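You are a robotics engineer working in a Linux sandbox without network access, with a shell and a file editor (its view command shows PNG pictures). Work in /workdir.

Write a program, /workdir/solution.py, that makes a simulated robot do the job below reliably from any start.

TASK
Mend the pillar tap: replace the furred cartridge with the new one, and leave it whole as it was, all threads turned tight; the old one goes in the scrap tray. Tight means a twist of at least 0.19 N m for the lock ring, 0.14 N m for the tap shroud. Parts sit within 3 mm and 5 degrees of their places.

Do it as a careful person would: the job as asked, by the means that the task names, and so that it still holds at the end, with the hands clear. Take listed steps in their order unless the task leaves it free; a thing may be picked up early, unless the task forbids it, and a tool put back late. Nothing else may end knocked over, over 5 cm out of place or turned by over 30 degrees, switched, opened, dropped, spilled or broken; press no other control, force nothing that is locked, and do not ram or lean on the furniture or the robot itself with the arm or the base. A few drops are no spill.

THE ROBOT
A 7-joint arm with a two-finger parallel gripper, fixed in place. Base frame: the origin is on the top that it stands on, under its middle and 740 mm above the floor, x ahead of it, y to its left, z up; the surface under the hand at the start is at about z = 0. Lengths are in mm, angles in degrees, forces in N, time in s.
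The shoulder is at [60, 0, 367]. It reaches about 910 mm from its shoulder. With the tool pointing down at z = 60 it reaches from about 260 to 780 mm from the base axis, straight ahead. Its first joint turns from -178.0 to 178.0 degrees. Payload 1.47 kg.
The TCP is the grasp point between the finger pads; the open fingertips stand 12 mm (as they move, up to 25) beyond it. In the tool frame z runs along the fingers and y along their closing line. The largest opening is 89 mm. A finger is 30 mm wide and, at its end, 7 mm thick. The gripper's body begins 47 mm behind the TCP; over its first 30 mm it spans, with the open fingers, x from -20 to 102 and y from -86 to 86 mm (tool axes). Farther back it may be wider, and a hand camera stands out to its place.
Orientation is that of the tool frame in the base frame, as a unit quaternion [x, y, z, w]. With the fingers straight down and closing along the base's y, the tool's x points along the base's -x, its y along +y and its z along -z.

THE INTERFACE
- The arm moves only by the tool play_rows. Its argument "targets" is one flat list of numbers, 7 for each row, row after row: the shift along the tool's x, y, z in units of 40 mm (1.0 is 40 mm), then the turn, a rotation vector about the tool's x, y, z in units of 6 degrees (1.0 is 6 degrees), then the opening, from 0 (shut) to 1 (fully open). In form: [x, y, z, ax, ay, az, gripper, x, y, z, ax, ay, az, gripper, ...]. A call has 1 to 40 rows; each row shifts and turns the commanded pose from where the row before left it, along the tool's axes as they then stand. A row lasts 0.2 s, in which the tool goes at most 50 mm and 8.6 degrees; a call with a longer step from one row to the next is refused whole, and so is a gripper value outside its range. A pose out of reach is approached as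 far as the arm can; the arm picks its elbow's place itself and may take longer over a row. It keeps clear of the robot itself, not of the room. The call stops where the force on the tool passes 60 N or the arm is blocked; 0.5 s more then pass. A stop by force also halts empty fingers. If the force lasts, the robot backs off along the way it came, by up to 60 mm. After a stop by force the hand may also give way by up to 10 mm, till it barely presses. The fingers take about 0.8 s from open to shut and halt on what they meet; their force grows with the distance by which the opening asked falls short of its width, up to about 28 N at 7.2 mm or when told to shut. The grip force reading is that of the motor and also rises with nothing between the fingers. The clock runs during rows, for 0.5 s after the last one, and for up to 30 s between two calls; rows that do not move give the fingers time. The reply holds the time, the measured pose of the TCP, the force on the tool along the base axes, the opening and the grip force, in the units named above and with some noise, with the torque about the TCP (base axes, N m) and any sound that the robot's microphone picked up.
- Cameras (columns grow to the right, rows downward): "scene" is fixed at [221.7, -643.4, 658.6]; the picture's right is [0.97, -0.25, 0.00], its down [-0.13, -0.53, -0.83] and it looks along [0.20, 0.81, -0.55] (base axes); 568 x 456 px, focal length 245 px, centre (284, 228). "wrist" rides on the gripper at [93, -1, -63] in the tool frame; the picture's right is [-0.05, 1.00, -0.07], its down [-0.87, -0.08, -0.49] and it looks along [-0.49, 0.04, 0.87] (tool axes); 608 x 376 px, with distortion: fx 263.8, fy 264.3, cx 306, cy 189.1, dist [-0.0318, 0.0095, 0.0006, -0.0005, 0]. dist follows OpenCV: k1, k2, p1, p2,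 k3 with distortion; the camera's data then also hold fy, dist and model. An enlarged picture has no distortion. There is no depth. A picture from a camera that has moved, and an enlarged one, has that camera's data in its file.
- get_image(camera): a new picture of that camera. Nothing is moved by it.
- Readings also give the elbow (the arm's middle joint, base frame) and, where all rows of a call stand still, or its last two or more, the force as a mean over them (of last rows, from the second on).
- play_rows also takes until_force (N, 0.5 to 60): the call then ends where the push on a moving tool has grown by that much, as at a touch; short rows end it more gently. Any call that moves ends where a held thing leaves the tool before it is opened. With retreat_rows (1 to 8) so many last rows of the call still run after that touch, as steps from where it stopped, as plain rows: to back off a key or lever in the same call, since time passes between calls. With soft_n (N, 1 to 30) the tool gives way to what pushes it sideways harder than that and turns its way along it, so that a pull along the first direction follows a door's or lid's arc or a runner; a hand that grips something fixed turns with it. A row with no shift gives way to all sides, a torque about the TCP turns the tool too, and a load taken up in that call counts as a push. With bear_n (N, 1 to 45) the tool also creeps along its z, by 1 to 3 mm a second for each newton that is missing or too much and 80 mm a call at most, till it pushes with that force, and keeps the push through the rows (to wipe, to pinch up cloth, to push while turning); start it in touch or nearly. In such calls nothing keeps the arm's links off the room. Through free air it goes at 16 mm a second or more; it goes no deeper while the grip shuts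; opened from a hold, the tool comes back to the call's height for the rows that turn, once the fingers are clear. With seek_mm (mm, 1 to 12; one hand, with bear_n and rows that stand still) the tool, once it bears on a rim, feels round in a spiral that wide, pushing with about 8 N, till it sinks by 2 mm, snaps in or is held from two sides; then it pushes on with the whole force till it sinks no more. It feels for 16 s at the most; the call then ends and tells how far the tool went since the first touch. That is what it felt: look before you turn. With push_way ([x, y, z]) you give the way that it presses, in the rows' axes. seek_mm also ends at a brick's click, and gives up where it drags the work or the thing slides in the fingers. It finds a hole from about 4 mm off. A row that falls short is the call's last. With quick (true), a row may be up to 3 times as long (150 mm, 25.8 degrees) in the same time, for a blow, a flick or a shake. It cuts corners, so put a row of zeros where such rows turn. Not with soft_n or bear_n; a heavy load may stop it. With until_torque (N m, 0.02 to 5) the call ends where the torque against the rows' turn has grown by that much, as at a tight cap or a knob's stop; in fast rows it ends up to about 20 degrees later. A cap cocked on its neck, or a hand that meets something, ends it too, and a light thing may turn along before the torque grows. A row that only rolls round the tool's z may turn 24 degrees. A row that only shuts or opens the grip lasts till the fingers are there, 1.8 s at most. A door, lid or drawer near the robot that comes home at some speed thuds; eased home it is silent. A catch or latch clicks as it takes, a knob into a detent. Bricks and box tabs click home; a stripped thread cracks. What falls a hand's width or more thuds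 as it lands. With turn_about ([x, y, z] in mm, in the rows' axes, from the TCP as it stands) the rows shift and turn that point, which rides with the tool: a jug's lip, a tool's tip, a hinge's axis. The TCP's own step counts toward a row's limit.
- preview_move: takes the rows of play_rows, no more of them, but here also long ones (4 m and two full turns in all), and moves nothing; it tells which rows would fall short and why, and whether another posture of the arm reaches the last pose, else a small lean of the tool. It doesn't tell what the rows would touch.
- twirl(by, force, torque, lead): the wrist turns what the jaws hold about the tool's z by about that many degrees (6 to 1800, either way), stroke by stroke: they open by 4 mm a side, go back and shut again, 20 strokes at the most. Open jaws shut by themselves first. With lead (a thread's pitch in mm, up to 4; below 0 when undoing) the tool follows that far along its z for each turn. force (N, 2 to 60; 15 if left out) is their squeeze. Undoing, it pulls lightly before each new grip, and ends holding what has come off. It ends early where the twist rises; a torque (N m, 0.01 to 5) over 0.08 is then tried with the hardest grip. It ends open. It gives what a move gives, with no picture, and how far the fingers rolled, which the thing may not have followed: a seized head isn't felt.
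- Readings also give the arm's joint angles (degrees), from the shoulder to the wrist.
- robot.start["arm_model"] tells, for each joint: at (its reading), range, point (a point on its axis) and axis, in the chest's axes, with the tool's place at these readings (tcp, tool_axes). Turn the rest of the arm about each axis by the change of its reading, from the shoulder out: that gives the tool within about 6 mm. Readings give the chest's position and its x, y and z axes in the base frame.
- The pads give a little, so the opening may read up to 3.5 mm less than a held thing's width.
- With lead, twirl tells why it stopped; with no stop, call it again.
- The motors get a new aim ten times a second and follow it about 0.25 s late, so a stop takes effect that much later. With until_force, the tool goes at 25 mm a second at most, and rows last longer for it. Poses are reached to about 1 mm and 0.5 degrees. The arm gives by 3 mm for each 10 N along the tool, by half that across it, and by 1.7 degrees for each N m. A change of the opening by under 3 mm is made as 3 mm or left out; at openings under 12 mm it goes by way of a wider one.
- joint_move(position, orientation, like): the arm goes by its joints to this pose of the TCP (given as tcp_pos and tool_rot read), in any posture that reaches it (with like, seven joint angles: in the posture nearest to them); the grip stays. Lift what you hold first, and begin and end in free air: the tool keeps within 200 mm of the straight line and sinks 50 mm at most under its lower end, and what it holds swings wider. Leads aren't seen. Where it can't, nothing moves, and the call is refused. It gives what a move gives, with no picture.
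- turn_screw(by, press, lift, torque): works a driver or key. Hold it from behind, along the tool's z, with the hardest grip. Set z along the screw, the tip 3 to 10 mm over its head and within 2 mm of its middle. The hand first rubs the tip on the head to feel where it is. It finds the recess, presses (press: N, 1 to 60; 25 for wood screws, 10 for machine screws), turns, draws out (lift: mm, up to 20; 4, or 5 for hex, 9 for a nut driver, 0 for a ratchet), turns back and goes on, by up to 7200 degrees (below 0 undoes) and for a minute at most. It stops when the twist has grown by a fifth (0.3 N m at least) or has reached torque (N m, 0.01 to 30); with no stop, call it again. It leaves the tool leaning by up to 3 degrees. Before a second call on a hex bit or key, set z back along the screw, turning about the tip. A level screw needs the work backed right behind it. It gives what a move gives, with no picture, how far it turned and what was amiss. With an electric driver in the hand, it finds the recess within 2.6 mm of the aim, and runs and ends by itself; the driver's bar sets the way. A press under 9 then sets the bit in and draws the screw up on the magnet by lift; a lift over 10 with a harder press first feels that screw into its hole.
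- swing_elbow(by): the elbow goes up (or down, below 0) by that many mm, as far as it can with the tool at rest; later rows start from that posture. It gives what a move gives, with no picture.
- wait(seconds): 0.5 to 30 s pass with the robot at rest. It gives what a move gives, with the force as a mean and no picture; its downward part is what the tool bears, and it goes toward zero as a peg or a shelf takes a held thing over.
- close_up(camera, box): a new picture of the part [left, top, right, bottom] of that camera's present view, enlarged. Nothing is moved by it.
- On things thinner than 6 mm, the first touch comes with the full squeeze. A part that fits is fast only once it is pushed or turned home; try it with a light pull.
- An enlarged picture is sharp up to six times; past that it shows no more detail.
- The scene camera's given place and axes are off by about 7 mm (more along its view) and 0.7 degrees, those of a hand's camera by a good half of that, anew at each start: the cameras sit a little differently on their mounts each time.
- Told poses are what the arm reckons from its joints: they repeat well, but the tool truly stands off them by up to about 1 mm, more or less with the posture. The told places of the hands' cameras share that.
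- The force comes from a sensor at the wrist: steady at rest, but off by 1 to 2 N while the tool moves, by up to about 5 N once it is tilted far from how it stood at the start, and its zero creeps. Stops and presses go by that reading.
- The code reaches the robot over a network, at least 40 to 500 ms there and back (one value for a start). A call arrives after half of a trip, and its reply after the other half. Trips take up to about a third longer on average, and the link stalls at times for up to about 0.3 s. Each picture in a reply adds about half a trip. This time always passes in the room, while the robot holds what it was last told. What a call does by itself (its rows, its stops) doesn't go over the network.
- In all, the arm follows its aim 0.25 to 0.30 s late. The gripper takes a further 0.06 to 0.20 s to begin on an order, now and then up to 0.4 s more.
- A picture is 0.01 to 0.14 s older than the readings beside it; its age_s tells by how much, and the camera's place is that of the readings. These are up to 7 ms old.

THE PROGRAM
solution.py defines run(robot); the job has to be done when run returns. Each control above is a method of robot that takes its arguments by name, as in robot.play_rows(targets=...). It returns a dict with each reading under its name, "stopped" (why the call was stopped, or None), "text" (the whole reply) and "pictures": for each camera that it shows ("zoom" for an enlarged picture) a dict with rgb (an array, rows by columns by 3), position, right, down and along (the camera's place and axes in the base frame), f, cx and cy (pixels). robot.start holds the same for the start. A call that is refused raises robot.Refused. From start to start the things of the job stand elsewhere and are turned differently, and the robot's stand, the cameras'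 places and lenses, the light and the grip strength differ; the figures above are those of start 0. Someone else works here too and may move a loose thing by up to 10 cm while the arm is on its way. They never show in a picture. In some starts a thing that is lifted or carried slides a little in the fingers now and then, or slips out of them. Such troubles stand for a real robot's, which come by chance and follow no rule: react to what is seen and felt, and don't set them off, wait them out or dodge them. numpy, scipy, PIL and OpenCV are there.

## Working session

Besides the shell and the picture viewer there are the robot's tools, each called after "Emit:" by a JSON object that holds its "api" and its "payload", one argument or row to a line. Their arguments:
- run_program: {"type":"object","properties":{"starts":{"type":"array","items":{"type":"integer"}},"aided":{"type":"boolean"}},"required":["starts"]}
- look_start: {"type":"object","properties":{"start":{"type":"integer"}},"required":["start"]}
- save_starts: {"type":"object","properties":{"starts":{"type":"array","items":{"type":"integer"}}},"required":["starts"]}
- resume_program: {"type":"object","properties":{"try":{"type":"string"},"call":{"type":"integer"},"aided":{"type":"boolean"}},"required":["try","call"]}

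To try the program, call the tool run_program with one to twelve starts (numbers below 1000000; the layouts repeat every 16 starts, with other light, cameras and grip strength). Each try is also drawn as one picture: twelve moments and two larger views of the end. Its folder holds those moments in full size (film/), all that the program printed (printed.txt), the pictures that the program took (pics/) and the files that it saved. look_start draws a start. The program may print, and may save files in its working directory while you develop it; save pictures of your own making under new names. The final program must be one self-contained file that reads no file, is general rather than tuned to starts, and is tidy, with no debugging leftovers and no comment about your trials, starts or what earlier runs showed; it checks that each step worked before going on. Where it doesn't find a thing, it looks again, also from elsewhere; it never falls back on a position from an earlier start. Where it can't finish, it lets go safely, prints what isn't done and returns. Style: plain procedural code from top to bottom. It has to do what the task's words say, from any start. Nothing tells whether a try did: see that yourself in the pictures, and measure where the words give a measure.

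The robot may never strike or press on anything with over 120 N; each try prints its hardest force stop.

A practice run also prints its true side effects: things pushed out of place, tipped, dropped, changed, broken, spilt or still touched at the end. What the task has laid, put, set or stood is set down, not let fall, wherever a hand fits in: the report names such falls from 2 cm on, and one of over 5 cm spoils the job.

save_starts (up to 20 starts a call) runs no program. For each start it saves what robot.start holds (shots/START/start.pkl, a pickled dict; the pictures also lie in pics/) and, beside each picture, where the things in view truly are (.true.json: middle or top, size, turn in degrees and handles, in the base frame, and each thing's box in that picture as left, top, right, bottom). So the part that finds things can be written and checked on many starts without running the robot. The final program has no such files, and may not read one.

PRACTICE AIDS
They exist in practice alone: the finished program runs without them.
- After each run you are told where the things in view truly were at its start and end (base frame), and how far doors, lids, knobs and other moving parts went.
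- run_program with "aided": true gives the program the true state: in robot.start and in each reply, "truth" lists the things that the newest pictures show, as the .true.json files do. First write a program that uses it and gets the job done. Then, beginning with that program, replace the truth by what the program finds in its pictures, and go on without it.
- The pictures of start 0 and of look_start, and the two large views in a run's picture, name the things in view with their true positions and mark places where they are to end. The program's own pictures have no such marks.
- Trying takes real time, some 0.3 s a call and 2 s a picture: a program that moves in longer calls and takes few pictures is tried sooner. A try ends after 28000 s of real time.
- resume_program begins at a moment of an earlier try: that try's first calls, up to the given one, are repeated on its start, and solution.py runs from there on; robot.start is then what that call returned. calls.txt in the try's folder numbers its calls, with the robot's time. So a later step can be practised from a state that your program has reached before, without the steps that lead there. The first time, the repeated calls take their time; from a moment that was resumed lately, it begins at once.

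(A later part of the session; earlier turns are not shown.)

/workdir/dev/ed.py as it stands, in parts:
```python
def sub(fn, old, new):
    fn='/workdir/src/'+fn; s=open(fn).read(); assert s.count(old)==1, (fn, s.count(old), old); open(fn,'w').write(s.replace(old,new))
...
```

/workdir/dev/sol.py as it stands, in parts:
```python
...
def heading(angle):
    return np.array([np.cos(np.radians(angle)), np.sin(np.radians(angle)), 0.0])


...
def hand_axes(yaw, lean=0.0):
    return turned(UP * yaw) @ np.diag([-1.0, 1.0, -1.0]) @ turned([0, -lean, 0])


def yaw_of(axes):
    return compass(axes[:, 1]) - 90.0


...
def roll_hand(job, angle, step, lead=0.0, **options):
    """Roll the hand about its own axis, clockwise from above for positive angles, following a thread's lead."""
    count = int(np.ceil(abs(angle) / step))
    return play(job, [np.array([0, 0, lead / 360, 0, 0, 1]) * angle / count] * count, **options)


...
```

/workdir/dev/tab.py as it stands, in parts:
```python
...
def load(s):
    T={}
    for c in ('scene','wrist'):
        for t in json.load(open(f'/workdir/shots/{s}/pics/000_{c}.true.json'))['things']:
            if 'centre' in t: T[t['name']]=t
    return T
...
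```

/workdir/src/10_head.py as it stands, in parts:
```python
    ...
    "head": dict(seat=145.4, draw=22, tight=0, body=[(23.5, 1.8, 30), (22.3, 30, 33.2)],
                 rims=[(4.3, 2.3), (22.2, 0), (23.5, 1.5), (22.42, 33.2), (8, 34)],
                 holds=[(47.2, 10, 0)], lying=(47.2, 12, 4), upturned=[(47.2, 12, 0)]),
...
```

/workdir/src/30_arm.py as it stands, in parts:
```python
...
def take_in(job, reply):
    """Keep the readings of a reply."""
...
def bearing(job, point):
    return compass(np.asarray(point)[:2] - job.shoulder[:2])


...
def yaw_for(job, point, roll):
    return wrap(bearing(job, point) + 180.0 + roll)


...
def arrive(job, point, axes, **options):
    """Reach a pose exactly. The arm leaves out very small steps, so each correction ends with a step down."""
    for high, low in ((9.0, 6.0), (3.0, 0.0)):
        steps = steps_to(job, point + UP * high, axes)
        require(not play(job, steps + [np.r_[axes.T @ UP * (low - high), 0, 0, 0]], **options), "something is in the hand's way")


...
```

```bash
cd /workdir && cat dev/log.py dev/drop.py dev/build.sh dev/ev.sh dev/lg.sh dev/ed.py dev/see.py dev/shape.py dev/util.py
```

```text
import pickle, sys, functools
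np.set_printoptions(suppress=True)
_L = dict(f=open('log.txt', 'w'), job=None, n=0, truth={}, last={})
def slim(v):
    return dict(rgb=cv2.imencode('.png', v.rgb)[1], f=v.f, centre=v.centre, told_position=v.told_position, told_axes=v.told_axes, position=v.position, axes=v.axes)
def _w(*a):
    print(*a, file=_L['f'], flush=True)
_NAMES = {'head': 'tap head', 'shroud': 'tap shroud'}
_take_in = take_in
def take_in(job, reply):
    _take_in(job, reply); _L['job'] = job
    st = []; f = sys._getframe(1)
    while f and f.f_code.co_name != 'run':
        if f.f_code.co_name not in ('play', 'wrapped'): st.append(f.f_code.co_name)
        f = f.f_back
    ch = []
    T = reply.get('truth', [])
    for t in (T['things'] if isinstance(T, dict) else T):
        if 'centre' in t:
            key = (t['centre'], t['yaw'], t['tilt'])
            _L['truth'][t['name']] = t
            if _L['last'].get(t['name']) != key:
                d = (np.array(t['centre']) - job.position) @ job.axes
                ch.append('%s %s y%d t%d%s' % (t['name'], [int(v) for v in t['centre']], t['yaw'], t['tilt'], ' in(%.0f,%.0f,%.0f)' % tuple(d) if np.linalg.norm(d) < 60 else ''))
            _L['last'][t['name']] = key
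    _w('#%d %.0f' % (_L['n'], reply['t']), '>'.join(st[::-1]), 'p', job.position.tolist(), 'y%.1f' % wrap(yaw_of(job.axes)), 'F', job.force.round(1).tolist(), 'T', job.twist, 'J', [int(v) for v in np.array(reply['joint angles'])[[2, 4, 5, 6]]], 'w', job.width, reply.get('heard', ''), (reply.get('stopped') or '')[:70], '|', '; '.join(ch))
class _Robot:
    def __init__(self, r): self.r = r; self.start = r.start; self.Refused = r.Refused
    def __getattr__(self, name):
        def call(**kw):
            _L['n'] += 1
            return getattr(self.r, name)(**kw)
        return call
_L['views'] = []
_look_closely = look_closely
def look_closely(*a):
    v = _look_closely(*a); _L['views'] = _L['views'][-2:] + [v]; return v
def _true(part):
    return _L['truth'].get(_NAMES.get(part.name, part.name), {})
def _state(job):
    return dict(scale=job.scale, foot=job.foot, lever=job.lever, spout=job.spout, tray=job.tray, top=job.top, shoulder=job.shoulder, camera=job.camera, cruise=job.cruise)
_sight_part = sight_part
def sight_part(job, part, near):
    out = _sight_part(job, part, near); t = _true(part)
    _w('SIGHT', part.name, np.round(near), '-> %.2f' % out[0], 'TAP %s' % np.round(out[1] - part.seat, 2) if on_tap(job, near) else np.round(out[1], 1), np.round(out[2], 2), 'lever %.1f' % wrap(out[3] - job.lever) if part is job.head else '', 'true', t.get('centre'), t.get('yaw'), t.get('tilt'))
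    pickle.dump(dict(views=[slim(v) for v in _L['views']], name=part.name, out=out, near=near, job=_state(job), truth=dict(_L['truth'])), open('sight%04d.pkl' % _L['n'], 'wb'))
    return out
_survey_again = survey_again
def survey_again(job):
    views = _survey_again(job)
    pickle.dump(dict(views=[slim(v) for v in views], first=[slim(v) for v in job.survey], job=_state(job), truth=dict(_L['truth'])), open('survey%04d.pkl' % _L['n'], 'wb'))
    return views
def _trace(name):
    f = globals()[name]
    def wrapped(job, *a):
        out = f(job, *a); _w(name.upper(), getattr(a[0], 'name', '') if a else '', np.round(np.array(out, float), 1).tolist() if name != 'choose_hold' else (a[0].lean, round(a[0].pinch), round(wrist_turn(job, a[0].place, yaw_of(out))))); return out
    globals()[name] = wrapped
for _n in ('slid', 'still_there', 'tray_shows', 'changed_places', 'choose_hold', 'lower_on', 'tighten'): _trace(_n)
_best_fit = best_fit
def best_fit(views, *a):
    out = _best_fit(views, *a)
    if len(views) == 1: _w('LAST LOOK %.2f' % out[0], np.round(out[1] - a[0].place, 1))
    return out
_run = run
def run(robot):
    try:
        _run(_Robot(robot))
    except Exception as e:
        import traceback
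        print('FAILED', repr(e), [f.name for f in traceback.extract_tb(e.__traceback__)][2:], traceback.extract_tb(e.__traceback__)[-1].lineno)


_D = dict(rng=None, left=None, done=set(), P=0.75)
_play = play
def play(job, steps, **options):
    if _D['rng'] is None:
        _D['rng'] = np.random.default_rng(int(abs(job.camera.f) * 1000) + SEED)
    part, rng = job.held, _D['rng']
    st = []; f = sys._getframe(1)
    while f: st.append(f.f_code.co_name); f = f.f_back
    if part is None or options or not ('travel' in st or 'rise' in st):
        if part is None: _D['left'] = None
        return _play(job, steps, **options)
    key = (part.name, bool(on_tap(job, job.new.place)))
    if key not in _D['done']:
        _D['done'].add(key)
        if rng.random() < _D['P']:
            _D['left'] = rng.uniform(10, 170) if on_tap(job, part.place) else rng.uniform(40, 330)
    if _D['left'] is not None:
        for k, s in enumerate(steps):
            _D['left'] -= np.linalg.norm(s[:3])
            if _D['left'] < 0:
                _D['left'] = None
                _play(job, steps[:k + 1]); job.held = None
                job.opening = part.width + 5; p0 = job.position
                _play(job, (steps[k + 1:] + rest(4))[:4]); job.opening = 0; _play(job, rest(6)); look(job); _play(job, rest(1))
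                t = _true(part); _w('DROP', part.name, (p0 - job.foot).round(), '->', (np.array(t.get('centre', job.foot)) - job.foot).round(), t.get('tilt'))
                job.held = part
                return _play(job, rest(1))
    return _play(job, steps)
SEED = 0
#!/bin/bash
# build.sh [extra dev files appended]
cd /workdir; cat src/*.py > dev/sol.py; cat src/*.py "$@" > solution.py
#!/bin/bash
# ev.sh rundir [pattern]: event lines with the call number
awk '/^#/{n=$1} !/^#/{print n, $0}' /workdir/runs/$1/log.txt | grep -E "${2:-.}" | sed -E 's/ +/ /g; s/\[0\. 0\. 1\.\]/UP/; s/\. / /g; s/\.\]/]/g; s/\.0([],])/\1/g; s/\[ /[/g' | cut -c1-170
#!/bin/bash
# lg.sh rundir from to
awk -v a=$2 -v b=$3 '/^#/{n=substr($1,2)+0} n>=a&&n<=b' /workdir/runs/$1/log.txt | sed -E 's/^(#[0-9]+) [0-9]+ carry>/\1 /; s/>shift//; s/grasp>grasp/grasp/; s/ +/ /g; s/, /,/g; s/stopped in row [0-9]+: the (force|torque)[^|]*/STOP /' | { if [ -z "$4" ]; then sed -E 's/ J \[[^]]*\]//'; else cat; fi; } | cut -c1-190
def sub(fn, old, new):
    fn='/workdir/src/'+fn; s=open(fn).read(); assert s.count(old)==1, (fn, s.count(old), old); open(fn,'w').write(s.replace(old,new))
def func(fn, name, new):
    import re
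    fn='/workdir/src/'+fn; s=open(fn).read(); m=re.search(r'^def %s\(.*?(?=\n\n\n|\Z)'%name, s, re.S|re.M); assert m,name
    s=s[:m.start()]+new.strip('\n')+s[m.end():]
    open(fn,'w').write(s if s.endswith('\n') else s+'\n')
from util import *
ims=[];lab=[]
for a in sys.argv[1:]:
    r,n=a.split(':'); job=rejob('runs/%s/sight%04d.pkl'%(r,int(n)+1)); p=job.parts[job.d['name']]; sc,pl,ax,_=job.d['out']
    for k,v in enumerate(job.views):
        im=v.rgb.copy()
        if k==2: draw(im,v,outline(p,pl,ax,v.position)[0],line=False)
        c=np.clip(project(v,pl+UP*15).astype(int),130,[608-130,378-130]); ims.append(im[c[1]-130:c[1]+130,c[0]-130:c[0]+130]); lab.append('%s %.2f'%(a,sc))
mont(ims,6,label=lab)
from util import *
import sol
name=sys.argv[1]; free=eval(sys.argv[2]); D=[]
for a in sys.argv[3:]:
    r,n=a.split(':'); D.append(rejob('runs/%s/sight%04d.pkl'%(r,int(n)+1)))
def show():
    for j in D:
        j.fit=fit_loose(j,j.views,new_part(j,name,name),j.d['out'][1]); print('%.2f'%j.fit[0],j.fit[1],j.fit[2])
show()
S=sol.SHAPES[name]; S['rims']=np.array(S['rims'],float)
def total(): return np.mean([best_fit(j.views,new_part(j,name,name),j.fit[1]+np.mgrid[-.3:.4:.3,-.3:.4:.3,0:1].T,[j.fit[2]],.5)[0] for j in D])
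best=total()
for it in range(3):
    for i in free:
        for d in (-2,2,-1,1,-.4,.4,-.15,.15):
            S['rims'].flat[i]+=d; t=total()
            if t>best: best=t
            else: S['rims'].flat[i]-=d
print(S['rims'].round(2).tolist()); show()
import pickle,numpy as np,cv2,sys,glob,json,re
sys.path.insert(0,'/workdir/dev')
from sol import *
from mont import mont
def fat(d):
    rgb=cv2.imdecode(d['rgb'],1)
    v=as_view(dict(rgb=rgb,f=d['f'],cx=d['centre'][0]+.5,cy=d['centre'][1]+.5,position=d['told_position'],right=d['told_axes'][:,0],down=d['told_axes'][:,1],along=d['told_axes'][:,2]),np.zeros(6))
    v.position=d['position'];v.axes=d['axes'];return v
def frompic(fn,err=np.zeros(6)):
    d=json.load(open(fn.replace('.png','.json'))); d['rgb']=cv2.imread(fn)[...,::-1]
    return as_view(d,err)
def draw(im,v,P,col=(0,255,0),k=1,line=True):
    uv=((project(v,P)+.5)*k-.5).reshape(-1,2)
    if line: cv2.polylines(im,[(uv*16).round().astype(np.int32)],False,col,1,cv2.LINE_AA,4)
    else:
        for p in uv: cv2.circle(im,tuple((p*16).round().astype(int).tolist()),12,col,-1,cv2.LINE_AA,4)
def studies():
    out={}
    for fn in sorted(glob.glob('/workdir/runs/02[1-3]_start*/study.pkl')):
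        out[int(re.search(r'start(\d+)',fn)[1])]=fn
    return dict(sorted(out.items()))
def study(s):
    d=pickle.load(open(studies()[s],'rb'))
    return d['dot'],[fat(v) for v in d['close']],[fat(v) for v in d['wide']]
from tab import load
def mkjob(st):
    dot,close,wide=study(st); T=load(st); h=T['tap head']
    s=(h['foot_top_z'][1]-T['new cartridge']['foot_top_z'][0])/179.6
    job=new_job(SimpleNamespace(start=pickle.load(open(f'shots/{st}/start.pkl','rb'))))
    job.top,job.scale,job.foot=dot,s,dot-UP*179.6*s
    job.lever=h['yaw']-90; job.spout=job.lever+50
    job.cruise = job.foot[2] + 235
    job.tap, job.parts, job.head = tap_points(job), [], None
    map_table(job,wide)
    p=new_part(job,'c','cartridge'); p.place=at_height(T['new cartridge']['centre'],job.foot[2])
    return job,p
np.set_printoptions(suppress=True,precision=2,linewidth=170)
NAMES={'head':'tap head','shroud':'tap shroud'}
def rejob(fn):
    d=pickle.load(open(fn,'rb')); job=SimpleNamespace(**d['job']); job.held=None
    job.tap=tap_points(job); job.views=[fat(v) for v in d['views']]; job.truth=d['truth']; job.d=d
    if 'first' in d:
        job.survey=[fat(v) for v in d['first']]; map_table(job,job.survey); job.first_clutter=job.clutter; b=job.brass; map_table(job,job.views); job.brass=b
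    else: job.brass=[job.foot]; job.clutter=np.zeros((0,3))
    list_parts(job); return job
def heightmap(job,P,k=1):
    im=np.zeros((960,960,3),np.uint8)
    for p in P[np.argsort(P[:,2])]:
        c=cv2.applyColorMap(np.uint8([[np.clip(p[2],0,255)]]),cv2.COLORMAP_JET)[0,0][::-1].tolist()
        u=(p-job.foot)[:2]+480; cv2.rectangle(im,(int(u[0])-4,960-int(u[1])-4),(int(u[0])+4,960-int(u[1])+4),c,-1)
    for n,t in job.truth.items():
        u=(np.array(t['centre'])-job.foot)[:2]+480; cv2.circle(im,(int(u[0]),960-int(u[1])),int(min(t['size'][:2])/2),(255,255,255),1); cv2.putText(im,n[-9:],(int(u[0]),960-int(u[1])),0,.5,(255,255,255))
    return im
```

View /workdir/start0/pics/000_scene.png

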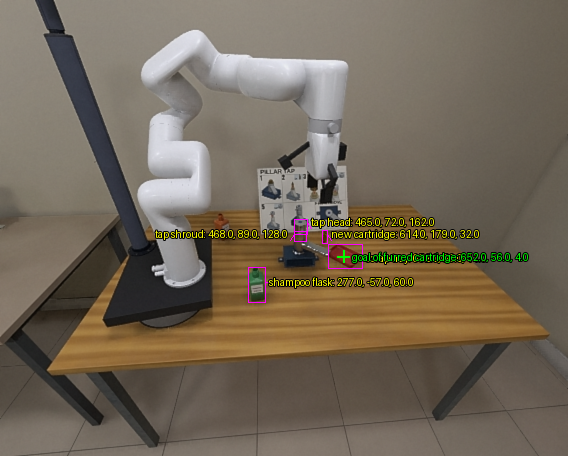

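```bash
cd /workdir && cat > dev/t.py <<'EOF'
from ed import *
sub('10_head.py','rims=[(4.3, 2.3), (22.2, 0),','rims=[(4.15, 1.9), (21.95, 0),')
EOF
python3 dev/t.py && dev/build.sh dev/log.py && du -sh runs && df -h /workdir | tail -1
```

```text
1005M	runs
/dev/vda        252G  2.5G   79G   4% /
```

Emit:
{"api": "run_program", "payload": {
  "starts": [48,49,50,51,53,54],
  "aided": true
}}

```text
start 48: the program ran to its end; ended at 1055 s after 502 calls; force stops 0; side effects: none; picture: runs/030_start48/film.png
truly, at the start (base frame, mm): new cartridge middle [614.0, 179.0, 32.0], turned -95.0 degrees; tap shroud middle [468.0, 89.0, 128.0], turned 137.0 degrees; tap head middle [465.0, 72.0, 162.0], turned -10.0 degrees; scrap tray top [652.0, 56.0, 4.0], turned 122.0 degrees; shampoo flask middle [277.0, -57.0, 60.0], turned -4.0 degrees
truly, at the end (base frame, mm): tap shroud middle [468.0, 89.0, 128.0], turned 45.0 degrees; tap head middle [465.0, 72.0, 162.0], turned -10.0 degrees; furred cartridge middle [653.0, 57.0, 36.0], turned -76.0 degrees; scrap tray top [652.0, 56.0, 4.0], turned 122.0 degrees; shampoo flask middle [277.0, -57.0, 60.0], turned -4.0 degrees; scrap tray middle [652.0, 56.0, 11.0], turned 122.0 degrees; leaflet middle [571.0, 366.0, 132.0], turned -8.0 degrees
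Trying again, as the new cartridge slipped
The tap is mended.

start 49: the program ran to its end; ended at 1053 s after 491 calls; force stops 0; side effects: none; picture: runs/030_start49/film.png
truly, at the start (base frame, mm): new cartridge middle [462.0, 184.0, 25.0], turned -49.0 degrees; tap shroud middle [364.0, 108.0, 122.0], turned 98.0 degrees; tap head middle [367.0, 90.0, 157.0], turned 10.0 degrees; scrap tray top [546.0, 108.0, -3.0], turned -14.0 degrees; leaflet middle [352.0, 333.0, 133.0], turned 12.0 degrees
truly, at the end (base frame, mm): tap shroud middle [364.0, 108.0, 122.0], turned 126.0 degrees; tap head middle [367.0, 90.0, 157.0], turned 9.0 degrees; furred cartridge middle [545.0, 107.0, 30.0], turned -28.0 degrees; scrap tray top [546.0, 108.0, -3.0], turned -14.0 degrees; leaflet middle [352.0, 333.0, 133.0], turned 12.0 degrees; shampoo flask middle [293.0, -141.0, 53.0], turned -17.0 degrees; scrap tray middle [546.0, 108.0, 6.0], turned -14.0 degrees
The tap is mended.

start 50: the program ran to its end; ended at 935 s after 510 calls; force stops 0; side effects: none; picture: runs/030_start50/film.png
truly, at the start (base frame, mm): new cartridge middle [431.0, -306.0, 23.0], turned -110.0 degrees; tap shroud middle [297.0, -276.0, 119.0], turned -43.0 degrees; tap head middle [285.0, -289.0, 155.0], turned -43.0 degrees; scrap tray top [355.0, -423.0, -6.0], turned 124.0 degrees; shampoo flask middle [-1.0, -367.0, 50.0], turned -92.0 degrees
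truly, at the end (base frame, mm): tap shroud middle [297.0, -276.0, 119.0], turned 83.0 degrees; tap head middle [285.0, -289.0, 155.0], turned -43.0 degrees; furred cartridge middle [357.0, -426.0, 27.0], turned -118.0 degrees; scrap tray top [355.0, -423.0, -6.0], turned 124.0 degrees; scrap tray middle [355.0, -423.0, 2.0], turned 124.0 degrees; leaflet middle [483.0, -51.0, 117.0], turned -48.0 degrees; shampoo flask middle [-1.0, -367.0, 50.0], turned -92.0 degrees
The tap is mended.

start 51: the program ran to its end; ended at 1227 s after 719 calls; force stops 0; side effects: none; picture: runs/030_start51/film.png
truly, at the start (base frame, mm): new cartridge middle [657.0, 156.0, 31.0], turned -118.0 degrees; tap shroud middle [503.0, 98.0, 122.0], turned 159.0 degrees; tap head middle [502.0, 81.0, 155.0], turned -2.0 degrees; scrap tray top [787.0, 95.0, 4.0], turned 15.0 degrees; shampoo flask middle [382.0, -117.0, 60.0], turned -18.0 degrees
truly, at the end (base frame, mm): new cartridge middle [708.0, 128.0, 10.0], turned 7.0 degrees; lock ring middle [494.0, -191.0, 7.0], turned -135.0 degrees; tap shroud middle [603.0, -142.0, 16.0], turned -47.0 degrees; tap head middle [521.0, -58.0, 16.0], turned 102.0 degrees; furred cartridge middle [755.0, 107.0, 34.0], turned -6.0 degrees; scrap tray top [787.0, 95.0, 4.0], turned 15.0 degrees; leaflet middle [604.0, 345.0, 124.0], turned -15.0 degrees; shampoo flask middle [382.0, -117.0, 60.0], turned -18.0 degrees; hand wash flask middle [285.0, 300.0, 60.0], turned 33.0 degrees; scrap tray middle [787.0, 95.0, 11.0], turned 15.0 degrees
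Trying again, as the new cartridge slipped
Trying again, as the new cartridge slipped
Trying again, as the new cartridge is not in the fingers
Trying again, as the new cartridge is not in the fingers
Trying again, as the new cartridge is not in the fingers
Stopped, as the new cartridge is not in the fingers. Not done: push in the new cartridge; screw the lock ring tight; screw the shroud tight; snap on the head.

start 53: the program ran to its end; ended at 760 s after 350 calls; force stops 1, the hardest at 60 N; side effects: none; picture: runs/030_start53/film.png
truly, at the start (base frame, mm): new cartridge middle [333.0, 347.0, 24.0], turned 176.0 degrees; tap shroud middle [340.0, 269.0, 124.0], turned -150.0 degrees; tap head middle [350.0, 254.0, 159.0], turned 33.0 degrees; scrap tray top [529.0, 336.0, -5.0], turned -75.0 degrees; leaflet middle [217.0, 503.0, 121.0], turned 43.0 degrees; hand wash flask middle [41.0, 281.0, 51.0], turned 56.0 degrees
truly, at the end (base frame, mm): new cartridge middle [340.0, 269.0, 128.0], turned -12.0 degrees; lock ring middle [340.0, 269.0, 126.0], turned 68.0 degrees; tap shroud middle [571.0, 167.0, 8.0], turned 5.0 degrees; tap head middle [454.0, 120.0, 9.0], turned 9.0 degrees; furred cartridge middle [529.0, 336.0, 29.0], turned -65.0 degrees; scrap tray top [529.0, 336.0, -5.0], turned -75.0 degrees; leaflet middle [217.0, 503.0, 121.0], turned 43.0 degrees; shampoo flask middle [298.0, 54.0, 51.0], turned 10.0 degrees; scrap tray middle [529.0, 336.0, 4.0], turned -75.0 degrees; hand wash flask middle [41.0, 281.0, 51.0], turned 56.0 degrees
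Stopped, as the arm was stopped in row 1: the arm was blocked (arm near the robot's body); the commanded pose is now the measured one. Not done: screw the lock ring tight; screw the shroud tight; snap on the head.

start 54: the program ran to its end; ended at 922 s after 460 calls; force stops 0; side effects: none; picture: runs/030_start54/film.png
truly, at the start (base frame, mm): new cartridge middle [592.0, 31.0, 28.0], turned 161.0 degrees; tap shroud middle [419.0, 78.0, 124.0], turned 162.0 degrees; tap head middle [418.0, 60.0, 158.0], turned -4.0 degrees; scrap tray top [656.0, -21.0, -1.0], turned 84.0 degrees; shampoo flask middle [255.0, -156.0, 56.0], turned -7.0 degrees
truly, at the end (base frame, mm): tap shroud middle [419.0, 78.0, 123.0], turned 64.0 degrees; tap head middle [418.0, 60.0, 158.0], turned -4.0 degrees; furred cartridge middle [656.0, -21.0, 31.0], turned -118.0 degrees; scrap tray top [656.0, -21.0, -1.0], turned 84.0 degrees; leaflet middle [539.0, 291.0, 132.0], turned -18.0 degrees; shampoo flask middle [255.0, -156.0, 56.0], turned -7.0 degrees; scrap tray middle [656.0, -21.0, 7.0], turned 84.0 degrees
The tap is mended.
```

```bash
cd /workdir && dev/ev.sh 030_start51 | tail -60; echo; dev/lg.sh 030_start53 336 352 J
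```

```text
#109 CHOOSE_HOLD lock ring (0, 7, -90)
#179 CHOOSE_HOLD furred cartridge (0, 38, 90)
#202 TRAY_SHOWS 1.0
#208 TRAY_SHOWS 1.0
#217 SIGHT new cartridge [655 158 -1] -> 0.64 [657.2 156 -0.6] UP true [657, 156, 31] -118.0 0
#217 CHOOSE_HOLD new cartridge (0, 38, -120)
#221 LAST LOOK 0.72 [0 0 0]
#221 STILL_THERE new cartridge 1.0
#238 SIGHT new cartridge [658 156 -1] -> 0.64 [658.6 155.8 -0.6] UP true [658, 155, 31] -117.0 0
#238 CHOOSE_HOLD new cartridge (0, 38, -120)
#242 LAST LOOK 0.73 [0 0 0]
#242 STILL_THERE new cartridge 1.0
#260 SIGHT new cartridge [562 118 -1] -> 0.35 [535.6 140.4 -0.6] [-0.99 0.14 0 ] true [708, 128, 10] 7.0 90
#276 CHANGED_PLACES [[491.1, -183.6, -0.6], [512.1, -69.6, -0.6], [707.1, 140.4, -0.6], [755.1, 107.4, 3.4], [599.1, -141.6, -0.6], [491.1, 137.4, 40.5], [113.1, 59.4, -0
#285 SIGHT new cartridge [113 59 -1] -> 0.42 [117.3 58.2 -0.6] [0.16 -0.99 0 ] true [708, 128, 10] 7.0 90
#294 SIGHT new cartridge [95 206 -1] -> 0.31 [110.1 219.5 -0.6] [0.02 -1 0 ] true [708, 128, 10] 7.0 90
#303 SIGHT new cartridge [503 98 -1] -> 0.47 TAP [-0.75 -0.75 -2.25] UP true [708, 128, 10] 7.0 90
#313 SIGHT new cartridge [113 104 -1] -> 0.31 [114.5 123.7 -0.6] [0.07 -1 0 ] true [708, 128, 10] 7.0 90
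#322 SIGHT new cartridge [107 146 -1] -> 0.33 [115.2 159.9 -0.6] [0.09 -1 0 ] true [708, 128, 10] 7.0 90
#331 SIGHT new cartridge [119 -43 -1] -> 0.39 [118.8 -35.3 -0.6] [0.09 1 0 ] true [708, 128, 10] 7.0 90
#340 SIGHT new cartridge [716 -328 -1] -> 0.22 [725.3 -303.8 -0.6] [-1 0.07 0 ] true [708, 128, 10] 7.0 90
#351 SIGHT new cartridge [41 350 -1] -> 0.18 [63.9 330.5 -0.6] UP true [708, 128, 10] 7.0 90
#360 SIGHT new cartridge [491 -184 -1] -> 0.00 [501.1 -186.1 -0.6] UP true [708, 128, 10] 7.0 90
#360 CHOOSE_HOLD new cartridge (0, 38, 90)
#377 SIGHT new cartridge [502 98 94] -> 0.46 TAP [0 -1.5 -1.75] UP true [708, 128, 10] 7.0 90
#393 CHANGED_PLACES [[488.1, -189.6, -0.6], [512.1, -69.6, -0.6], [707.1, 140.4, -0.6], [758.1, 107.4, 3.4], [602.1, -141.6, -0.6], [491.1, 137.4, 40.5], [512.1, 281.4, -
#402 SIGHT new cartridge [74 134 -1] -> 0.30 [99.2 159.3 -0.6] [-1 0.07 0 ] true [708, 128, 10] 7.0 90
#411 SIGHT new cartridge [59 101 -1] -> 0.22 [51.6 126 -0.6] [0.1 -0.99 0 ] true [708, 128, 10] 7.0 90
#421 SIGHT new cartridge [503 98 -1] -> 0.45 TAP [-1.25 -1 0 ] UP true [708, 128, 10] 7.0 90
#430 SIGHT new cartridge [104 83 -1] -> 0.35 [115.3 60.8 -0.6] [0.03 -1 0 ] true [708, 128, 10] 7.0 90
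#440 SIGHT new cartridge [719 -331 -1] -> 0.22 [737.1 -305.3 -0.6] [-1 0.09 0 ] true [708, 128, 10] 7.0 90
#449 SIGHT new cartridge [119 44 -1] -> 0.41 [121.8 46.9 -0.6] [0.16 -0.99 0 ] true [708, 128, 10] 7.0 90
#458 SIGHT new cartridge [119 -43 -1] -> 0.38 [116 -41.2 -0.6] [0.05 1 0 ] true [708, 128, 10] 7.0 90
#467 SIGHT new cartridge [95 191 -1] -> 0.33 [91.5 214.2 -0.6] [-0.99 0.12 0 ] true [708, 128, 10] 7.0 90
#476 SIGHT new cartridge [65 -298 -1] -> 0.18 [61.5 -272.8 -0.6] [-0.99 0.12 0 ] true [708, 128, 10] 7.0 90
#476 CHOOSE_HOLD new cartridge (0, 38, 90)
#493 SIGHT new cartridge [503 97 94] -> 0.47 TAP [-0.75 1 -2.5 ] UP true [708, 128, 10] 7.0 90
#509 CHANGED_PLACES [[491.1, -192.6, -0.6], [506.1, -72.6, -0.6], [755.1, 107.4, 3.4], [710.1, 125.4, -0.6], [602.1, -141.6, -0.6], [494.1, 131.4, 40.5], [512.1, 281.4, -
#518 SIGHT new cartridge [71 134 -1] -> 0.31 [82.4 156 -0.6] [-1 -0.03 0 ] true [708, 128, 10] 7.0 90
#527 SIGHT new cartridge [107 92 -1] -> 0.35 [117.5 70.2 -0.6] [0.07 -1 0 ] true [708, 128, 10] 7.0 90
#536 SIGHT new cartridge [503 98 -1] -> 0.47 TAP [0 -1.75 -2.5 ] UP true [708, 128, 10] 7.0 90
#545 SIGHT new cartridge [125 -10 -1] -> 0.36 [119.7 -35.1 -0.6] [0.21 0.98 0 ] true [708, 128, 10] 7.0 90
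#554 SIGHT new cartridge [122 -40 -1] -> 0.39 [121.7 -37.1 -0.6] [0.03 1 0 ] true [708, 128, 10] 7.0 90
#563 SIGHT new cartridge [104 173 -1] -> 0.30 [117.2 195.3 -0.6] [-0.17 0.98 0 ] true [708, 128, 10] 7.0 90
#572 SIGHT new cartridge [101 209 -1] -> 0.32 [94.1 214.7 -0.6] [-0.99 0.16 0 ] true [708, 128, 10] 7.0 90
#582 SIGHT new cartridge [110 -316 -1] -> 0.19 [96.6 -300.1 -0.6] [-0 -1 0] true [708, 128, 10] 7.0 90
#592 SIGHT new cartridge [206 383 -1] -> 0.20 [229.6 376.4 -0.6] [0.93 -0.36 0 ] true [708, 128, 10] 7.0 90
#592 CHOOSE_HOLD new cartridge (0, 38, 90)
#610 SIGHT new cartridge [502 99 93] -> 0.47 TAP [6 -6 -2.5] UP true [708, 128, 10] 7.0 90
#626 CHANGED_PLACES [[491.1, -189.6, -0.6], [509.1, -69.6, -0.6], [707.1, 137.4, -0.6], [755.1, 107.4, 3.4], [599.1, -144.6, -0.6], [494.1, 131.4, 40.5], [512.1, 281.4, -
#635 SIGHT new cartridge [71 140 -1] -> 0.29 [96.8 163.2 -0.6] [-0.97 0.22 0 ] true [708, 128, 10] 7.0 90
#644 SIGHT new cartridge [83 92 -1] -> 0.28 [108 88.2 -0.6] [-0.22 -0.97 0 ] true [708, 128, 10] 7.0 90
#653 SIGHT new cartridge [503 98 -1] -> 0.47 TAP [-1 -0.5 -1.75] UP true [708, 128, 10] 7.0 90
#663 SIGHT new cartridge [116 56 -1] -> 0.42 [118.3 54.9 -0.6] [0.22 -0.97 0 ] true [708, 128, 10] 7.0 90
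#672 SIGHT new cartridge [113 2 -1] -> 0.37 [112.9 -16.3 -0.6] [0.42 0.91 0 ] true [708, 128, 10] 7.0 90
#681 SIGHT new cartridge [122 -43 -1] -> 0.39 [117.5 -45.4 -0.6] [0.17 0.98 0 ] true [708, 128, 10] 7.0 90
#691 SIGHT new cartridge [41 209 -1] -> 0.33 [20.5 218.6 -0.6] UP true [708, 128, 10] 7.0 90
#700 SIGHT new cartridge [215 332 -1] -> 0.23 [237.4 321.4 -0.6] [0.99 0.1 0 ] true [708, 128, 10] 7.0 90
#710 SIGHT new cartridge [752 -349 -1] -> 0.21 [733.6 -324.5 -0.6] [-0 -1 0] true [708, 128, 10] 7.0 90
#710 CHOOSE_HOLD new cartridge (0, 38, 90)

#336 screw_on>tighten>roll_hand p [338.8,268.6,144.1] y149.1 F [0.2,0.1,0.7] T 0.01 J [100,52,44,37] w 37.1 | lock ring [340,269,127] y-136 t0 in(1,-1,17)
#337 screw_on>tighten>roll_hand p [338.8,268.7,144.1] y147.4 F [0.0,0.2,0.6] T 0.01 J [101,51,43,39] w 37.1 | lock ring [340,269,127] y-138 t0 in(1,-1,17)
#338 screw_on>tighten>roll_hand p [338.8,268.7,144.1] y146.2 F [0.3,0.1,0.5] T 0.03 J [101,51,44,40] w 37.1 | lock ring [340,269,127] y-139 t0 in(1,-1,17)
TIGHTEN lock ring 0.0
#339 screw_on>regrip>let_go>set_jaws p [338.8,268.7,144.1] y146.2 F [0.1,0.0,0.6] T 0.01 J [101,51,44,40] w 50.8 | 
#340 screw_on>regrip>arrive p [338.5,268.6,149.8] y-46.3 F [0.3,0.3,0.9] T 0.0 J [119,15,31,-100] w 50.8 | 
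#341 screw_on>regrip>arrive p [339.6,269.2,144.5] y-46.3 F [0.3,0.4,0.8] T 0.0 J [121,17,30,-102] w 50.8 | 
#342 screw_on>regrip>grasp p [339.4,269.2,144.6] y-46.4 F [0.2,0.2,0.8] T 0.01 J [121,17,30,-102] w 50.8 | 
#343 screw_on>regrip>grasp>set_jaws p [339.1,268.9,144.5] y-46.3 F [-1.4,-1.2,1.9] T 0.0 J [121,17,30,-102] w 38.5 | 
#344 screw_on>roll_hand p [339.0,268.6,143.8] y163.2 F [-0.3,-1.0,0.5] T 0.01 J [101,52,44,23] w 38.5 stopped in row 17: the arm was blocked (arm near the robot's body); th | lock ring [340,
#345 screw_on>tighten>roll_hand p [339.0,268.6,143.8] y161.9 F [-0.2,-0.2,0.7] T 0.02 J [100,52,44,24] w 38.5 | lock ring [340,269,126] y69 t0 in(1,-1,18)
#346 screw_on>tighten>roll_hand p [339.0,268.6,143.8] y161.9 F [0.0,-0.1,0.7] T 0.01 J [100,52,44,24] w 38.5 stopped in row 1: the arm was blocked (arm near the robot's body); the | 
#347 755 withdraw>park>travel>rise p [337.0,269.5,152.4] y162.3 F [-0.3,-0.5,2.7] T 0.01 J [98,48,44,27] w 38.5 STOP | lock ring [340,269,126] y68 t0 in(3,-1,26)
#348 756 withdraw p [337.0,269.4,152.4] y162.2 F [0.2,-0.2,0.8] T 0.0 J [98,48,44,27] w 38.5 STOP | 
#349 758 withdraw>set_jaws p [337.0,269.5,152.3] y162.3 F [0.3,0.0,0.5] T 0.0 J [98,48,44,27] w 51.4 | 
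#350 760 withdraw>rise p [336.6,268.7,340.5] y162.2 F [0.4,0.0,0.5] T 0.0 J [55,26,71,38] w 51.4 | 
```

```bash
cd /workdir && dev/lg.sh 030_start51 222 252 J | grep -v SIGHT | cut -c1-200; grep CHANGED runs/030_start51/log.txt | head -1; for r in runs/030_start* runs/028_start*; do echo -n "$r: "; grep -oE ' J \[-?[0-9]+' $r/log.txt | sed 's/ J \[//' | awk 'NR%25==0{printf "%s ", $1}'; echo; done
```

```text
#223 pick_up>arrive p [656.6,156.8,63.6] y74.7 F [-0.2,0.5,0.0] T 0.0 J [11,-13,41,128] w 28.4 | 
#224 pick_up>arrive p [657.8,155.3,58.3] y74.6 F [-0.4,0.5,-0.3] T 0.0 J [11,-13,42,127] w 28.4 | 
#225 pick_up>grasp p [657.6,155.5,58.2] y74.6 F [-0.3,0.6,-0.1] T 0.0 J [11,-13,42,127] w 28.4 | 
#226 pick_up>grasp>set_jaws p [657.6,155.5,58.2] y74.6 F [-0.3,0.6,-0.1] T 0.0 J [11,-13,42,127] w 15.2 | new cartridge [657,155,31] y-118 t0 in(1,0,27)
#227 pick_up>rise p [657.6,155.6,88.7] y74.6 F [-0.3,0.4,0.0] T 0.01 J [13,-14,45,128] w 0.0 stopped in row 2: the held thing left the tool; the commanded pose is | new cartridge [659,155,31
#228 recover p [657.7,155.6,88.6] y74.6 F [-0.2,0.5,0.2] T 0.01 J [13,-14,45,128] w 0.0 | new cartridge [658,155,31] y-117 t0 in(0,-1,58)
#229 recover>let_go>set_jaws p [657.7,155.6,88.5] y74.6 F [-0.2,0.5,0.2] T 0.01 J [13,-14,45,128] w 28.1 | 
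#230 locate>sight_part>sight_part>travel>rise p [657.1,155.7,244.6] y74.7 F [0.0,0.7,-0.1] T 0.01 J [14,-9,63,125] w 28.1 | 
#231 locate>sight_part>sight_part>travel>move p [592.9,109.8,243.0] y71.6 F [0.0,0.6,0.0] T 0.02 J [14,-5,54,123] w 28.1 | 
#232 locate>sight_part>sight_part p [592.9,109.9,243.0] y71.7 F [0.1,0.6,-0.2] T 0.01 J [14,-5,54,123] w 28.1 | 
#234 locate>sight_part>sight_part>travel>move p [623.8,139.4,242.3] y-166.1 F [-0.2,0.7,-0.1] T 0.01 J [34,-19,59,12] w 28.1 | 
#235 locate>sight_part>sight_part p [623.2,140.2,243.3] y-166.3 F [-0.2,0.8,-0.2] T 0.0 J [34,-19,59,12] w 28.1 | 
#237 locate>sight_part>sight_part>travel>move p [581.6,152.0,243.4] y-43.5 F [-0.2,0.7,-0.3] T 0.01 J [60,-32,60,-98] w 28.1 | 
#238 locate>sight_part>sight_part p [581.9,151.6,243.5] y-43.7 F [-0.2,0.6,-0.3] T 0.01 J [60,-32,60,-98] w 28.1 | 
CHOOSE_HOLD new cartridge (0,38,-120)
#240 pick_up>travel>move p [658.2,156.0,242.3] y74.7 F [-0.2,0.8,0.1] T 0.01 J [11,-7,62,123] w 28.1 | 
#241 pick_up>arrive p [659.2,154.2,103.9] y74.5 F [0.0,0.5,0.3] T 0.01 J [10,-10,45,126] w 28.1 | 
#242 pick_up>arrive p [657.7,156.1,97.6] y74.5 F [-0.2,0.3,-0.3] T 0.01 J [10,-10,45,126] w 28.1 | 
LAST LOOK 0.73 [0. 0. 0.]
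STILL_THERE new cartridge 1.0
#244 pick_up>arrive p [658.7,155.1,64.1] y74.5 F [-0.2,0.6,-0.3] T 0.01 J [9,-10,42,126] w 28.1 | 
#245 pick_up>arrive p [659.0,156.0,57.8] y74.5 F [-0.2,0.7,0.1] T 0.01 J [9,-10,41,126] w 28.1 | 
#246 pick_up>grasp p [658.8,156.3,57.7] y74.5 F [-0.2,0.5,0.1] T 0.01 J [9,-10,41,126] w 28.1 | 
#247 pick_up>grasp>set_jaws p [658.8,156.4,57.8] y74.5 F [-0.2,0.6,0.0] T 0.01 J [8,-10,41,126] w 15.2 | new cartridge [659,155,31] y-117 t0 in(1,-0,27)
#248 pick_up>rise p [658.3,156.5,88.2] y74.9 F [0.0,0.5,-0.6] T 0.01 J [11,-11,44,126] w 15.2 | new cartridge [658,155,61] y-116 t0 in(2,-0,27)
#249 push_in>lower_on>travel>rise p [657.9,156.1,242.7] y74.9 F [-0.1,0.0,-1.0] T 0.0 J [12,-7,62,124] w 15.2 | new cartridge [657,155,215] y-116 t0 in(1,1,28)
#250 push_in>lower_on>travel>move p [561.5,118.2,242.9] y-154.3 F [-0.1,0.2,0.2] T 0.01 J [37,-13,52,-3] w 0.0 thud stopped in row 17: the held thing left the tool; the commanded pose is | n
#251 recover p [561.5,118.2,242.9] y-154.5 F [-0.2,0.4,0.0] T 0.01 J [37,-12,52,-3] w 0.0 | new cartridge [708,128,10] y7 t90
#252 recover>let_go>set_jaws p [561.5,118.2,242.9] y-154.5 F [-0.2,0.4,0.0] T 0.02 J [37,-12,52,-3] w 28.1 | 
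CHANGED_PLACES  [[491.1, -183.6, -0.6], [512.1, -69.6, -0.6], [707.1, 140.4, -0.6], [755.1, 107.4, 3.4], [599.1, -141.6, -0.6], [491.1, 137.4, 40.5], [113.1, 59.4, -0.6], [95.1, 206.4, -0.6], [461.1, 98.4, 40.5], [113.1, 104.4, -0.6], [107.1, 146.4, -0.6], [395.1, -87.6, -0.6], [119.1, -42.6, -0.6], [47.1, -75.6, -0.6], [716.1, -327.6, -0.6], [41.1, 350.4, -0.6], [293.1, 287.4, -0.6], [41.1, -126.6, -0.6], [611.1, 32.4, -0.6]]
runs/030_start48: 11 0 15 58 66 73 78 23 45 47 64 15 16 40 31 5 15 
runs/030_start49: -9 -19 12 0 16 12 17 30 19 59 94 92 92 112 90 67 104 
runs/030_start50: 14 -9 -1 -1 -5 -9 -9 3 -10 -11 33 -17 -19 28 -10 -17 -11 -22 
runs/030_start51: -2 -7 2 46 49 54 55 12 37 51 -49 -121 -54 -61 -61 -81 -64 -66 -80 -60 -63 0 
runs/030_start53: -5 7 12 24 41 46 46 29 61 55 140 101 
runs/030_start54: 5 -10 10 78 85 92 40 86 136 93 105 40 50 -5 0 -11 
runs/028_start0: -2 -7 0 48 55 65 70 17 41 38 8 7 -9 -3 4 -3 13 -44 -8 
runs/028_start10: 19 8 10 57 57 55 117 51 31 -25 -14 -42 -35 1 -10 -31 
runs/028_start14: -23 -11 -22 7 13 13 19 8 21 20 -20 -11 -15 7 1 -13 -12 -11 
runs/028_start4: 18 26 -4 31 38 37 38 53 12 31 52 35 1 19 -2 0 32 33 46 38 10 
runs/028_start7: -9 -24 7 17 39 55 67 47 27 52 127 31 3 -13 -6 -23 -24 -27 -30 -12 -18 
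runs/028_start9: 14 -5 1 14 65 107 53 67 75 13 21 11 0 11 -10 -19 
```

```bash
cd /workdir && cat dev/ik.py; python3 - <<'EOF'
import pickle,numpy as np
s=pickle.load(open('shots/0/start.pkl','rb'))
print({k:(np.round(v,2).tolist() if not isinstance(v,str) else v) for k,v in s['arm_model'].items()})
EOF
grep -h "TAP" runs/030_start*/log.txt runs/028_start*/log.txt | awk '{print $2,$3,$0}' | sed -E 's/.*SIGHT ([a-z ]+) \[.*-> ([0-9.]+) TAP (\[[^]]*\]).*/\1 \2 \3/' | sort | awk '{printf "%s; ", $0}'
```

```text
from util import *
np.set_printoptions(suppress=True,precision=0,linewidth=170)
st=pickle.load(open(f'shots/0/start.pkl','rb')); m={k:np.array(v,float) for k,v in st['arm_model'].items()}
job=new_job(SimpleNamespace(start=st))
def fk(q):
    R=np.eye(3);t=np.zeros(3)
    for k in range(7):
        r=turned(m['axis'][k]*(q[k]-m['at'][k])); t=t+R@(m['point'][k]-r@m['point'][k]); R=R@r
    return R@m['tcp']+t+np.array(st['chest position']),R@m['tool_axes'].T
def ik(p,A,q):
    def res(x):
        P,R=fk(np.insert(x,2,0)); return np.r_[P-p,3*turn_between(R,A)]
    s=least_squares(res,np.delete(q,2)); return np.insert(s.x,2,0),s.cost
for lean in (30,-60):
  for r in (300,420,540,650):
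    out=[]
    for roll in (0,30,60,90,120,150):
        p=np.array([60+r,0,35.]); yaw=yaw_for(job,p,roll); q=np.array([0,20,0,80,0,60,-roll],float)
        for l in np.linspace(0,lean,7): q,c=ik(p,hand_axes(yaw,l),q)
        q2=q
        for z in (70,140,210): q2,c2=ik(p+UP*z,hand_axes(yaw,lean),q2)
        out.append('%4d%4d%5d/%4d%4d%5d%s'%(*q[4:],*q2[4:],'!' if max(c,c2)>1 else ' '))
    print(lean,r,'|'.join(out))
head 0.55 [0.   0.25 0.  ]; head 0.55 [0.   0.75 1.  ]; head 0.56 [0. 0. 0.]; head 0.57 [ 0.25  0.   -0.25]; head 0.58 [-0.25  0.25  0.75]; head 0.58 [0.   0.25 1.  ]; head 0.58 [0. 0. 0.]; head 0.59 [ 0.    0.25 -0.25]; head 0.59 [0.   0.25 0.25]; head 0.59 [0.25 0.5  0.5 ]; head 0.60 [ 0.5  -0.25  1.5 ]; head 0.60 [0.   0.   1.25]; head 0.60 [0.   0.25 1.25]; head 0.60 [0.25 0.25 1.5 ]; head 0.61 [ 0.   -0.25  1.  ]; head 0.61 [0.   0.   0.25]; head 0.61 [0.   0.5  1.25]; head 0.61 [0.  0.5 1. ]; head 0.61 [0.25 0.   1.  ]; head 0.61 [0.25 0.   1.  ]; head 0.62 [ 0.    0.25 -0.25]; head 0.62 [0.25 0.25 1.25]; lock ring 0.64 [ 0.    0.25 -0.25]; lock ring 0.64 [ 0.   0.  -0.5]; lock ring 0.67 [ 0.    0.   -0.25]; lock ring 0.67 [ 0.    0.25 -0.25]; lock ring 0.68 [0. 0. 0.]; lock ring 0.68 [0.5  0.5  0.25]; lock ring 0.69 [ 0.    0.   -0.25]; lock ring 0.70 [ 0.    0.25 -0.5 ]; lock ring 0.70 [ 0.25  0.25 -0.5 ]; lock ring 0.73 [ 0.    0.   -0.25]; new cartridge 0.45 [-1.25 -1.    0.  ]; new cartridge 0.46 [ 0.   -1.5  -1.75]; new cartridge 0.47 [ 0.   -1.75 -2.5 ]; new cartridge 0.47 [ 6.  -6.  -2.5]; new cartridge 0.47 [-0.75  1.   -2.5 ]; new cartridge 0.47 [-0.75 -0.75 -2.25]; new cartridge 0.47 [-1.   -0.5  -1.75]; new cartridge 0.55 [ 0.    0.25 -1.5 ]; new cartridge 0.55 [-0.75 -0.75 -1.  ]; new cartridge 0.56 [-0.25 -0.25 -2.  ]; new cartridge 0.61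 [-0.75  0.   -1.75]; new cartridge 0.62 [ 0.   -0.25 -1.  ]; new cartridge 0.63 [-0.5   0.5  -1.25]; new cartridge 0.63 [-0.5  0.   0. ]; new cartridge 0.64 [-0.25  0.   -1.25]; new cartridge 0.64 [-0.5  -0.25 -1.75]; new cartridge 0.65 [-0.75  0.25 -0.75]; new cartridge 0.66 [-0.5   0.25 -1.75]; shroud 0.57 [ 0.    0.25 -0.25]; shroud 0.58 [0. 0. 0.]; shroud 0.59 [0.   0.25 0.  ]; shroud 0.59 [0. 0. 0.]; shroud 0.59 [0.25 0.5  1.25]; shroud 0.60 [0. 0. 0.]; shroud 0.61 [0. 0. 0.]; shroud 0.62 [-0.25  0.    0.  ]; shroud 0.62 [0.   0.25 0.  ]; shroud 0.63 [0. 0. 0.]; Traceback (most recent call last):
  File "<stdin>", line 3, in <module>
    return _wrapfunc(a, 'round', decimals=decimals, out=out)
    return _wrapit(obj, method, *args, **kwds)
    result = getattr(arr, method)(*args, **kwds)
numpy._core._exceptions._UFuncOutputCastingError: Cannot cast ufunc 'multiply' output from dtype('float64') to dtype('bool') with casting rule 'same_kind'
```

```bash
cd /workdir && cat > dev/e14.py <<'EOF'


def run(robot):
    job = SimpleNamespace(robot=robot, heard="", held=None, opening=51.0)
    take_in(job, robot.start)
    job.shoulder = np.array([60, 0, 367.])
    def show(tag):
        r = job.reply
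        print(tag, r['t'], r['tcp_pos'], round(yaw_of(job.axes), 1), r['joint angles'], r['elbow'], 'aside %.0f' % ((np.array(r['elbow']) - job.shoulder) @ heading(bearing(job, job.position) + 90)), r['stopped'], r['wrist_force'])
    show('start')
    take_in(job, robot.swing_elbow(by=300)); show('swing'); print(job.reply['text'][:300])
    take_in(job, robot.swing_elbow(by=300)); show('swing'); print(job.reply['text'][:300])
    p = job.position.copy()
    for k in range(3):
        arrive(job, p, hand_axes(yaw_for(job, p, 90))); show('back')
        roll_hand(job, 180, 10); show('stroke')
    take_in(job, robot.swing_elbow(by=300)); show('swing'); print(job.reply['text'][:300])
EOF
dev/build.sh dev/e14.py; sed -n 337,342p runs/030_start53/calls.txt | cut -c1-150
```

```text
337 734.6 s play_rows
338 735.7 s play_rows
339 737.5 s play_rows
340 743.0 s play_rows
341 744.3 s play_rows
342 745.7 s play_rows
```

Emit:
{"api": "resume_program", "payload": {
  "try": "030_start53",
  "call": 339,
  "aided": true
}}

```text
start 53: the program ran to its end; ended at 776 s after 12 calls; force stops 0; side effects: the hand isn't clear of new cartridge; picture: runs/031_start53/film.png
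truly, at the start (base frame, mm): new cartridge middle [333.0, 347.0, 24.0], turned 176.0 degrees; tap shroud middle [340.0, 269.0, 124.0], turned -150.0 degrees; tap head middle [350.0, 254.0, 159.0], turned 33.0 degrees; scrap tray top [529.0, 336.0, -5.0], turned -75.0 degrees; leaflet middle [217.0, 503.0, 121.0], turned 43.0 degrees; hand wash flask middle [41.0, 281.0, 51.0], turned 56.0 degrees
truly, at the end (base frame, mm): new cartridge middle [340.0, 269.0, 128.0], turned -12.0 degrees; lock ring middle [340.0, 269.0, 127.0], turned -139.0 degrees; tap shroud middle [571.0, 167.0, 8.0], turned 5.0 degrees; tap head middle [454.0, 120.0, 9.0], turned 9.0 degrees; furred cartridge middle [529.0, 336.0, 29.0], turned -65.0 degrees; scrap tray top [529.0, 336.0, -5.0], turned -75.0 degrees; shampoo flask middle [298.0, 54.0, 51.0], turned 10.0 degrees; scrap tray middle [529.0, 336.0, 4.0], turned -75.0 degrees; leaflet middle [217.0, 503.0, 121.0], turned 43.0 degrees; hand wash flask middle [41.0, 281.0, 51.0], turned 56.0 degrees
start 737.5 [338.8, 268.8, 144.1] -213.8 [-54.2, -33.4, 101.1, 142.1, 51.5, 44.0, 40.6] [2.1, 168.2, 606.1] aside 161 None [0.2, -0.1, 0.6]
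swing 739.2 [338.7, 268.9, 144.2] -213.8 [-82.2, -8.8, 127.8, 145.6, 14.5, 30.0, 67.0] [90.8, 82.1, 652.0] aside 38 None [0.0, 0.2, 0.7]
t: 739.2
tcp_pos: [338.7, 268.9, 144.2]
tool_rot: [0.957, -0.291, -0.003, 0.0]
wrist_force: [0.0, 0.2, 0.7]
wrist_torque: [-0.03, 0.01, 0.01]
width: 50.8
finger_force: 0.0
joint angles: [-82.2, -8.8, 127.8, 145.6, 14.5, 30.0, 67.0]
elbow: [90.8, 82.1, 652.0]
out of reach, approached as far as the ar
swing 740.5 [338.6, 268.7, 144.0] -213.8 [-82.1, -8.9, 127.7, 145.6, 14.6, 30.0, 66.9] [90.8, 82.1, 652.0] aside 38 None [0.0, 0.3, 0.7]
t: 740.5
tcp_pos: [338.6, 268.7, 144.0]
tool_rot: [0.957, -0.291, -0.003, 0.001]
wrist_force: [0.0, 0.3, 0.7]
wrist_torque: [-0.04, 0.0, 0.0]
width: 50.8
finger_force: 0.0
joint angles: [-82.1, -8.9, 127.7, 145.6, 14.6, 30.0, 66.9]
elbow: [90.8, 82.1, 652.0]
out of reach, approached as far as the ar
back 747.2 [338.5, 268.6, 142.9] -46.2 [-100.8, -6.5, 145.6, 146.1, 8.2, 28.8, -96.0] [103.0, 69.0, 652.8] aside 20 None [0.0, 0.0, 0.5]
stroke 751.7 [339.1, 268.6, 143.9] -226.2 [-76.0, -10.5, 121.9, 145.6, 18.3, 30.0, 76.4] [84.1, 89.1, 650.0] aside 47 None [0.5, 0.3, 0.7]
back 758.5 [338.4, 268.5, 143.8] -46.1 [-97.3, -6.7, 142.3, 146.0, 8.5, 29.0, -96.3] [101.0, 71.0, 653.0] aside 23 None [0.4, 0.0, 0.4]
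stroke 763.0 [338.8, 268.5, 143.7] -226.2 [-73.7, -11.2, 119.8, 145.6, 19.9, 30.2, 75.3] [81.1, 92.1, 649.0] aside 52 None [0.7, -0.1, 0.6]
back 769.9 [338.5, 268.9, 143.8] -46.4 [-94.3, -7.0, 139.3, 145.8, 10.2, 29.3, -97.3] [99.9, 73.0, 653.1] aside 25 None [-0.2, 0.2, 0.7]
stroke 774.5 [338.1, 268.6, 143.4] -226.2 [-68.5, -13.3, 115.1, 145.3, 24.1, 31.2, 72.4] [70.9, 101.2, 646.9] aside 65 None [0.4, 0.0, 0.5]
swing 776.0 [338.1, 268.9, 143.5] -226.2 [-90.7, -7.3, 135.9, 146.0, 10.9, 29.1, 82.2] [97.2, 74.0, 653.0] aside 27 None [0.2, 0.2, 0.3]
t: 776.0
tcp_pos: [338.1, 268.9, 143.5]
tool_rot: [0.92, -0.392, -0.002, -0.001]
wrist_force: [0.2, 0.2, 0.3]
wrist_torque: [-0.04, 0.04, 0.0]
width: 50.8
finger_force: 0.0
joint angles: [-90.7, -7.3, 135.9, 146.0, 10.9, 29.1, 82.2]
elbow: [97.2, 74.0, 653.0]
out of reach, approached as far as the a
```

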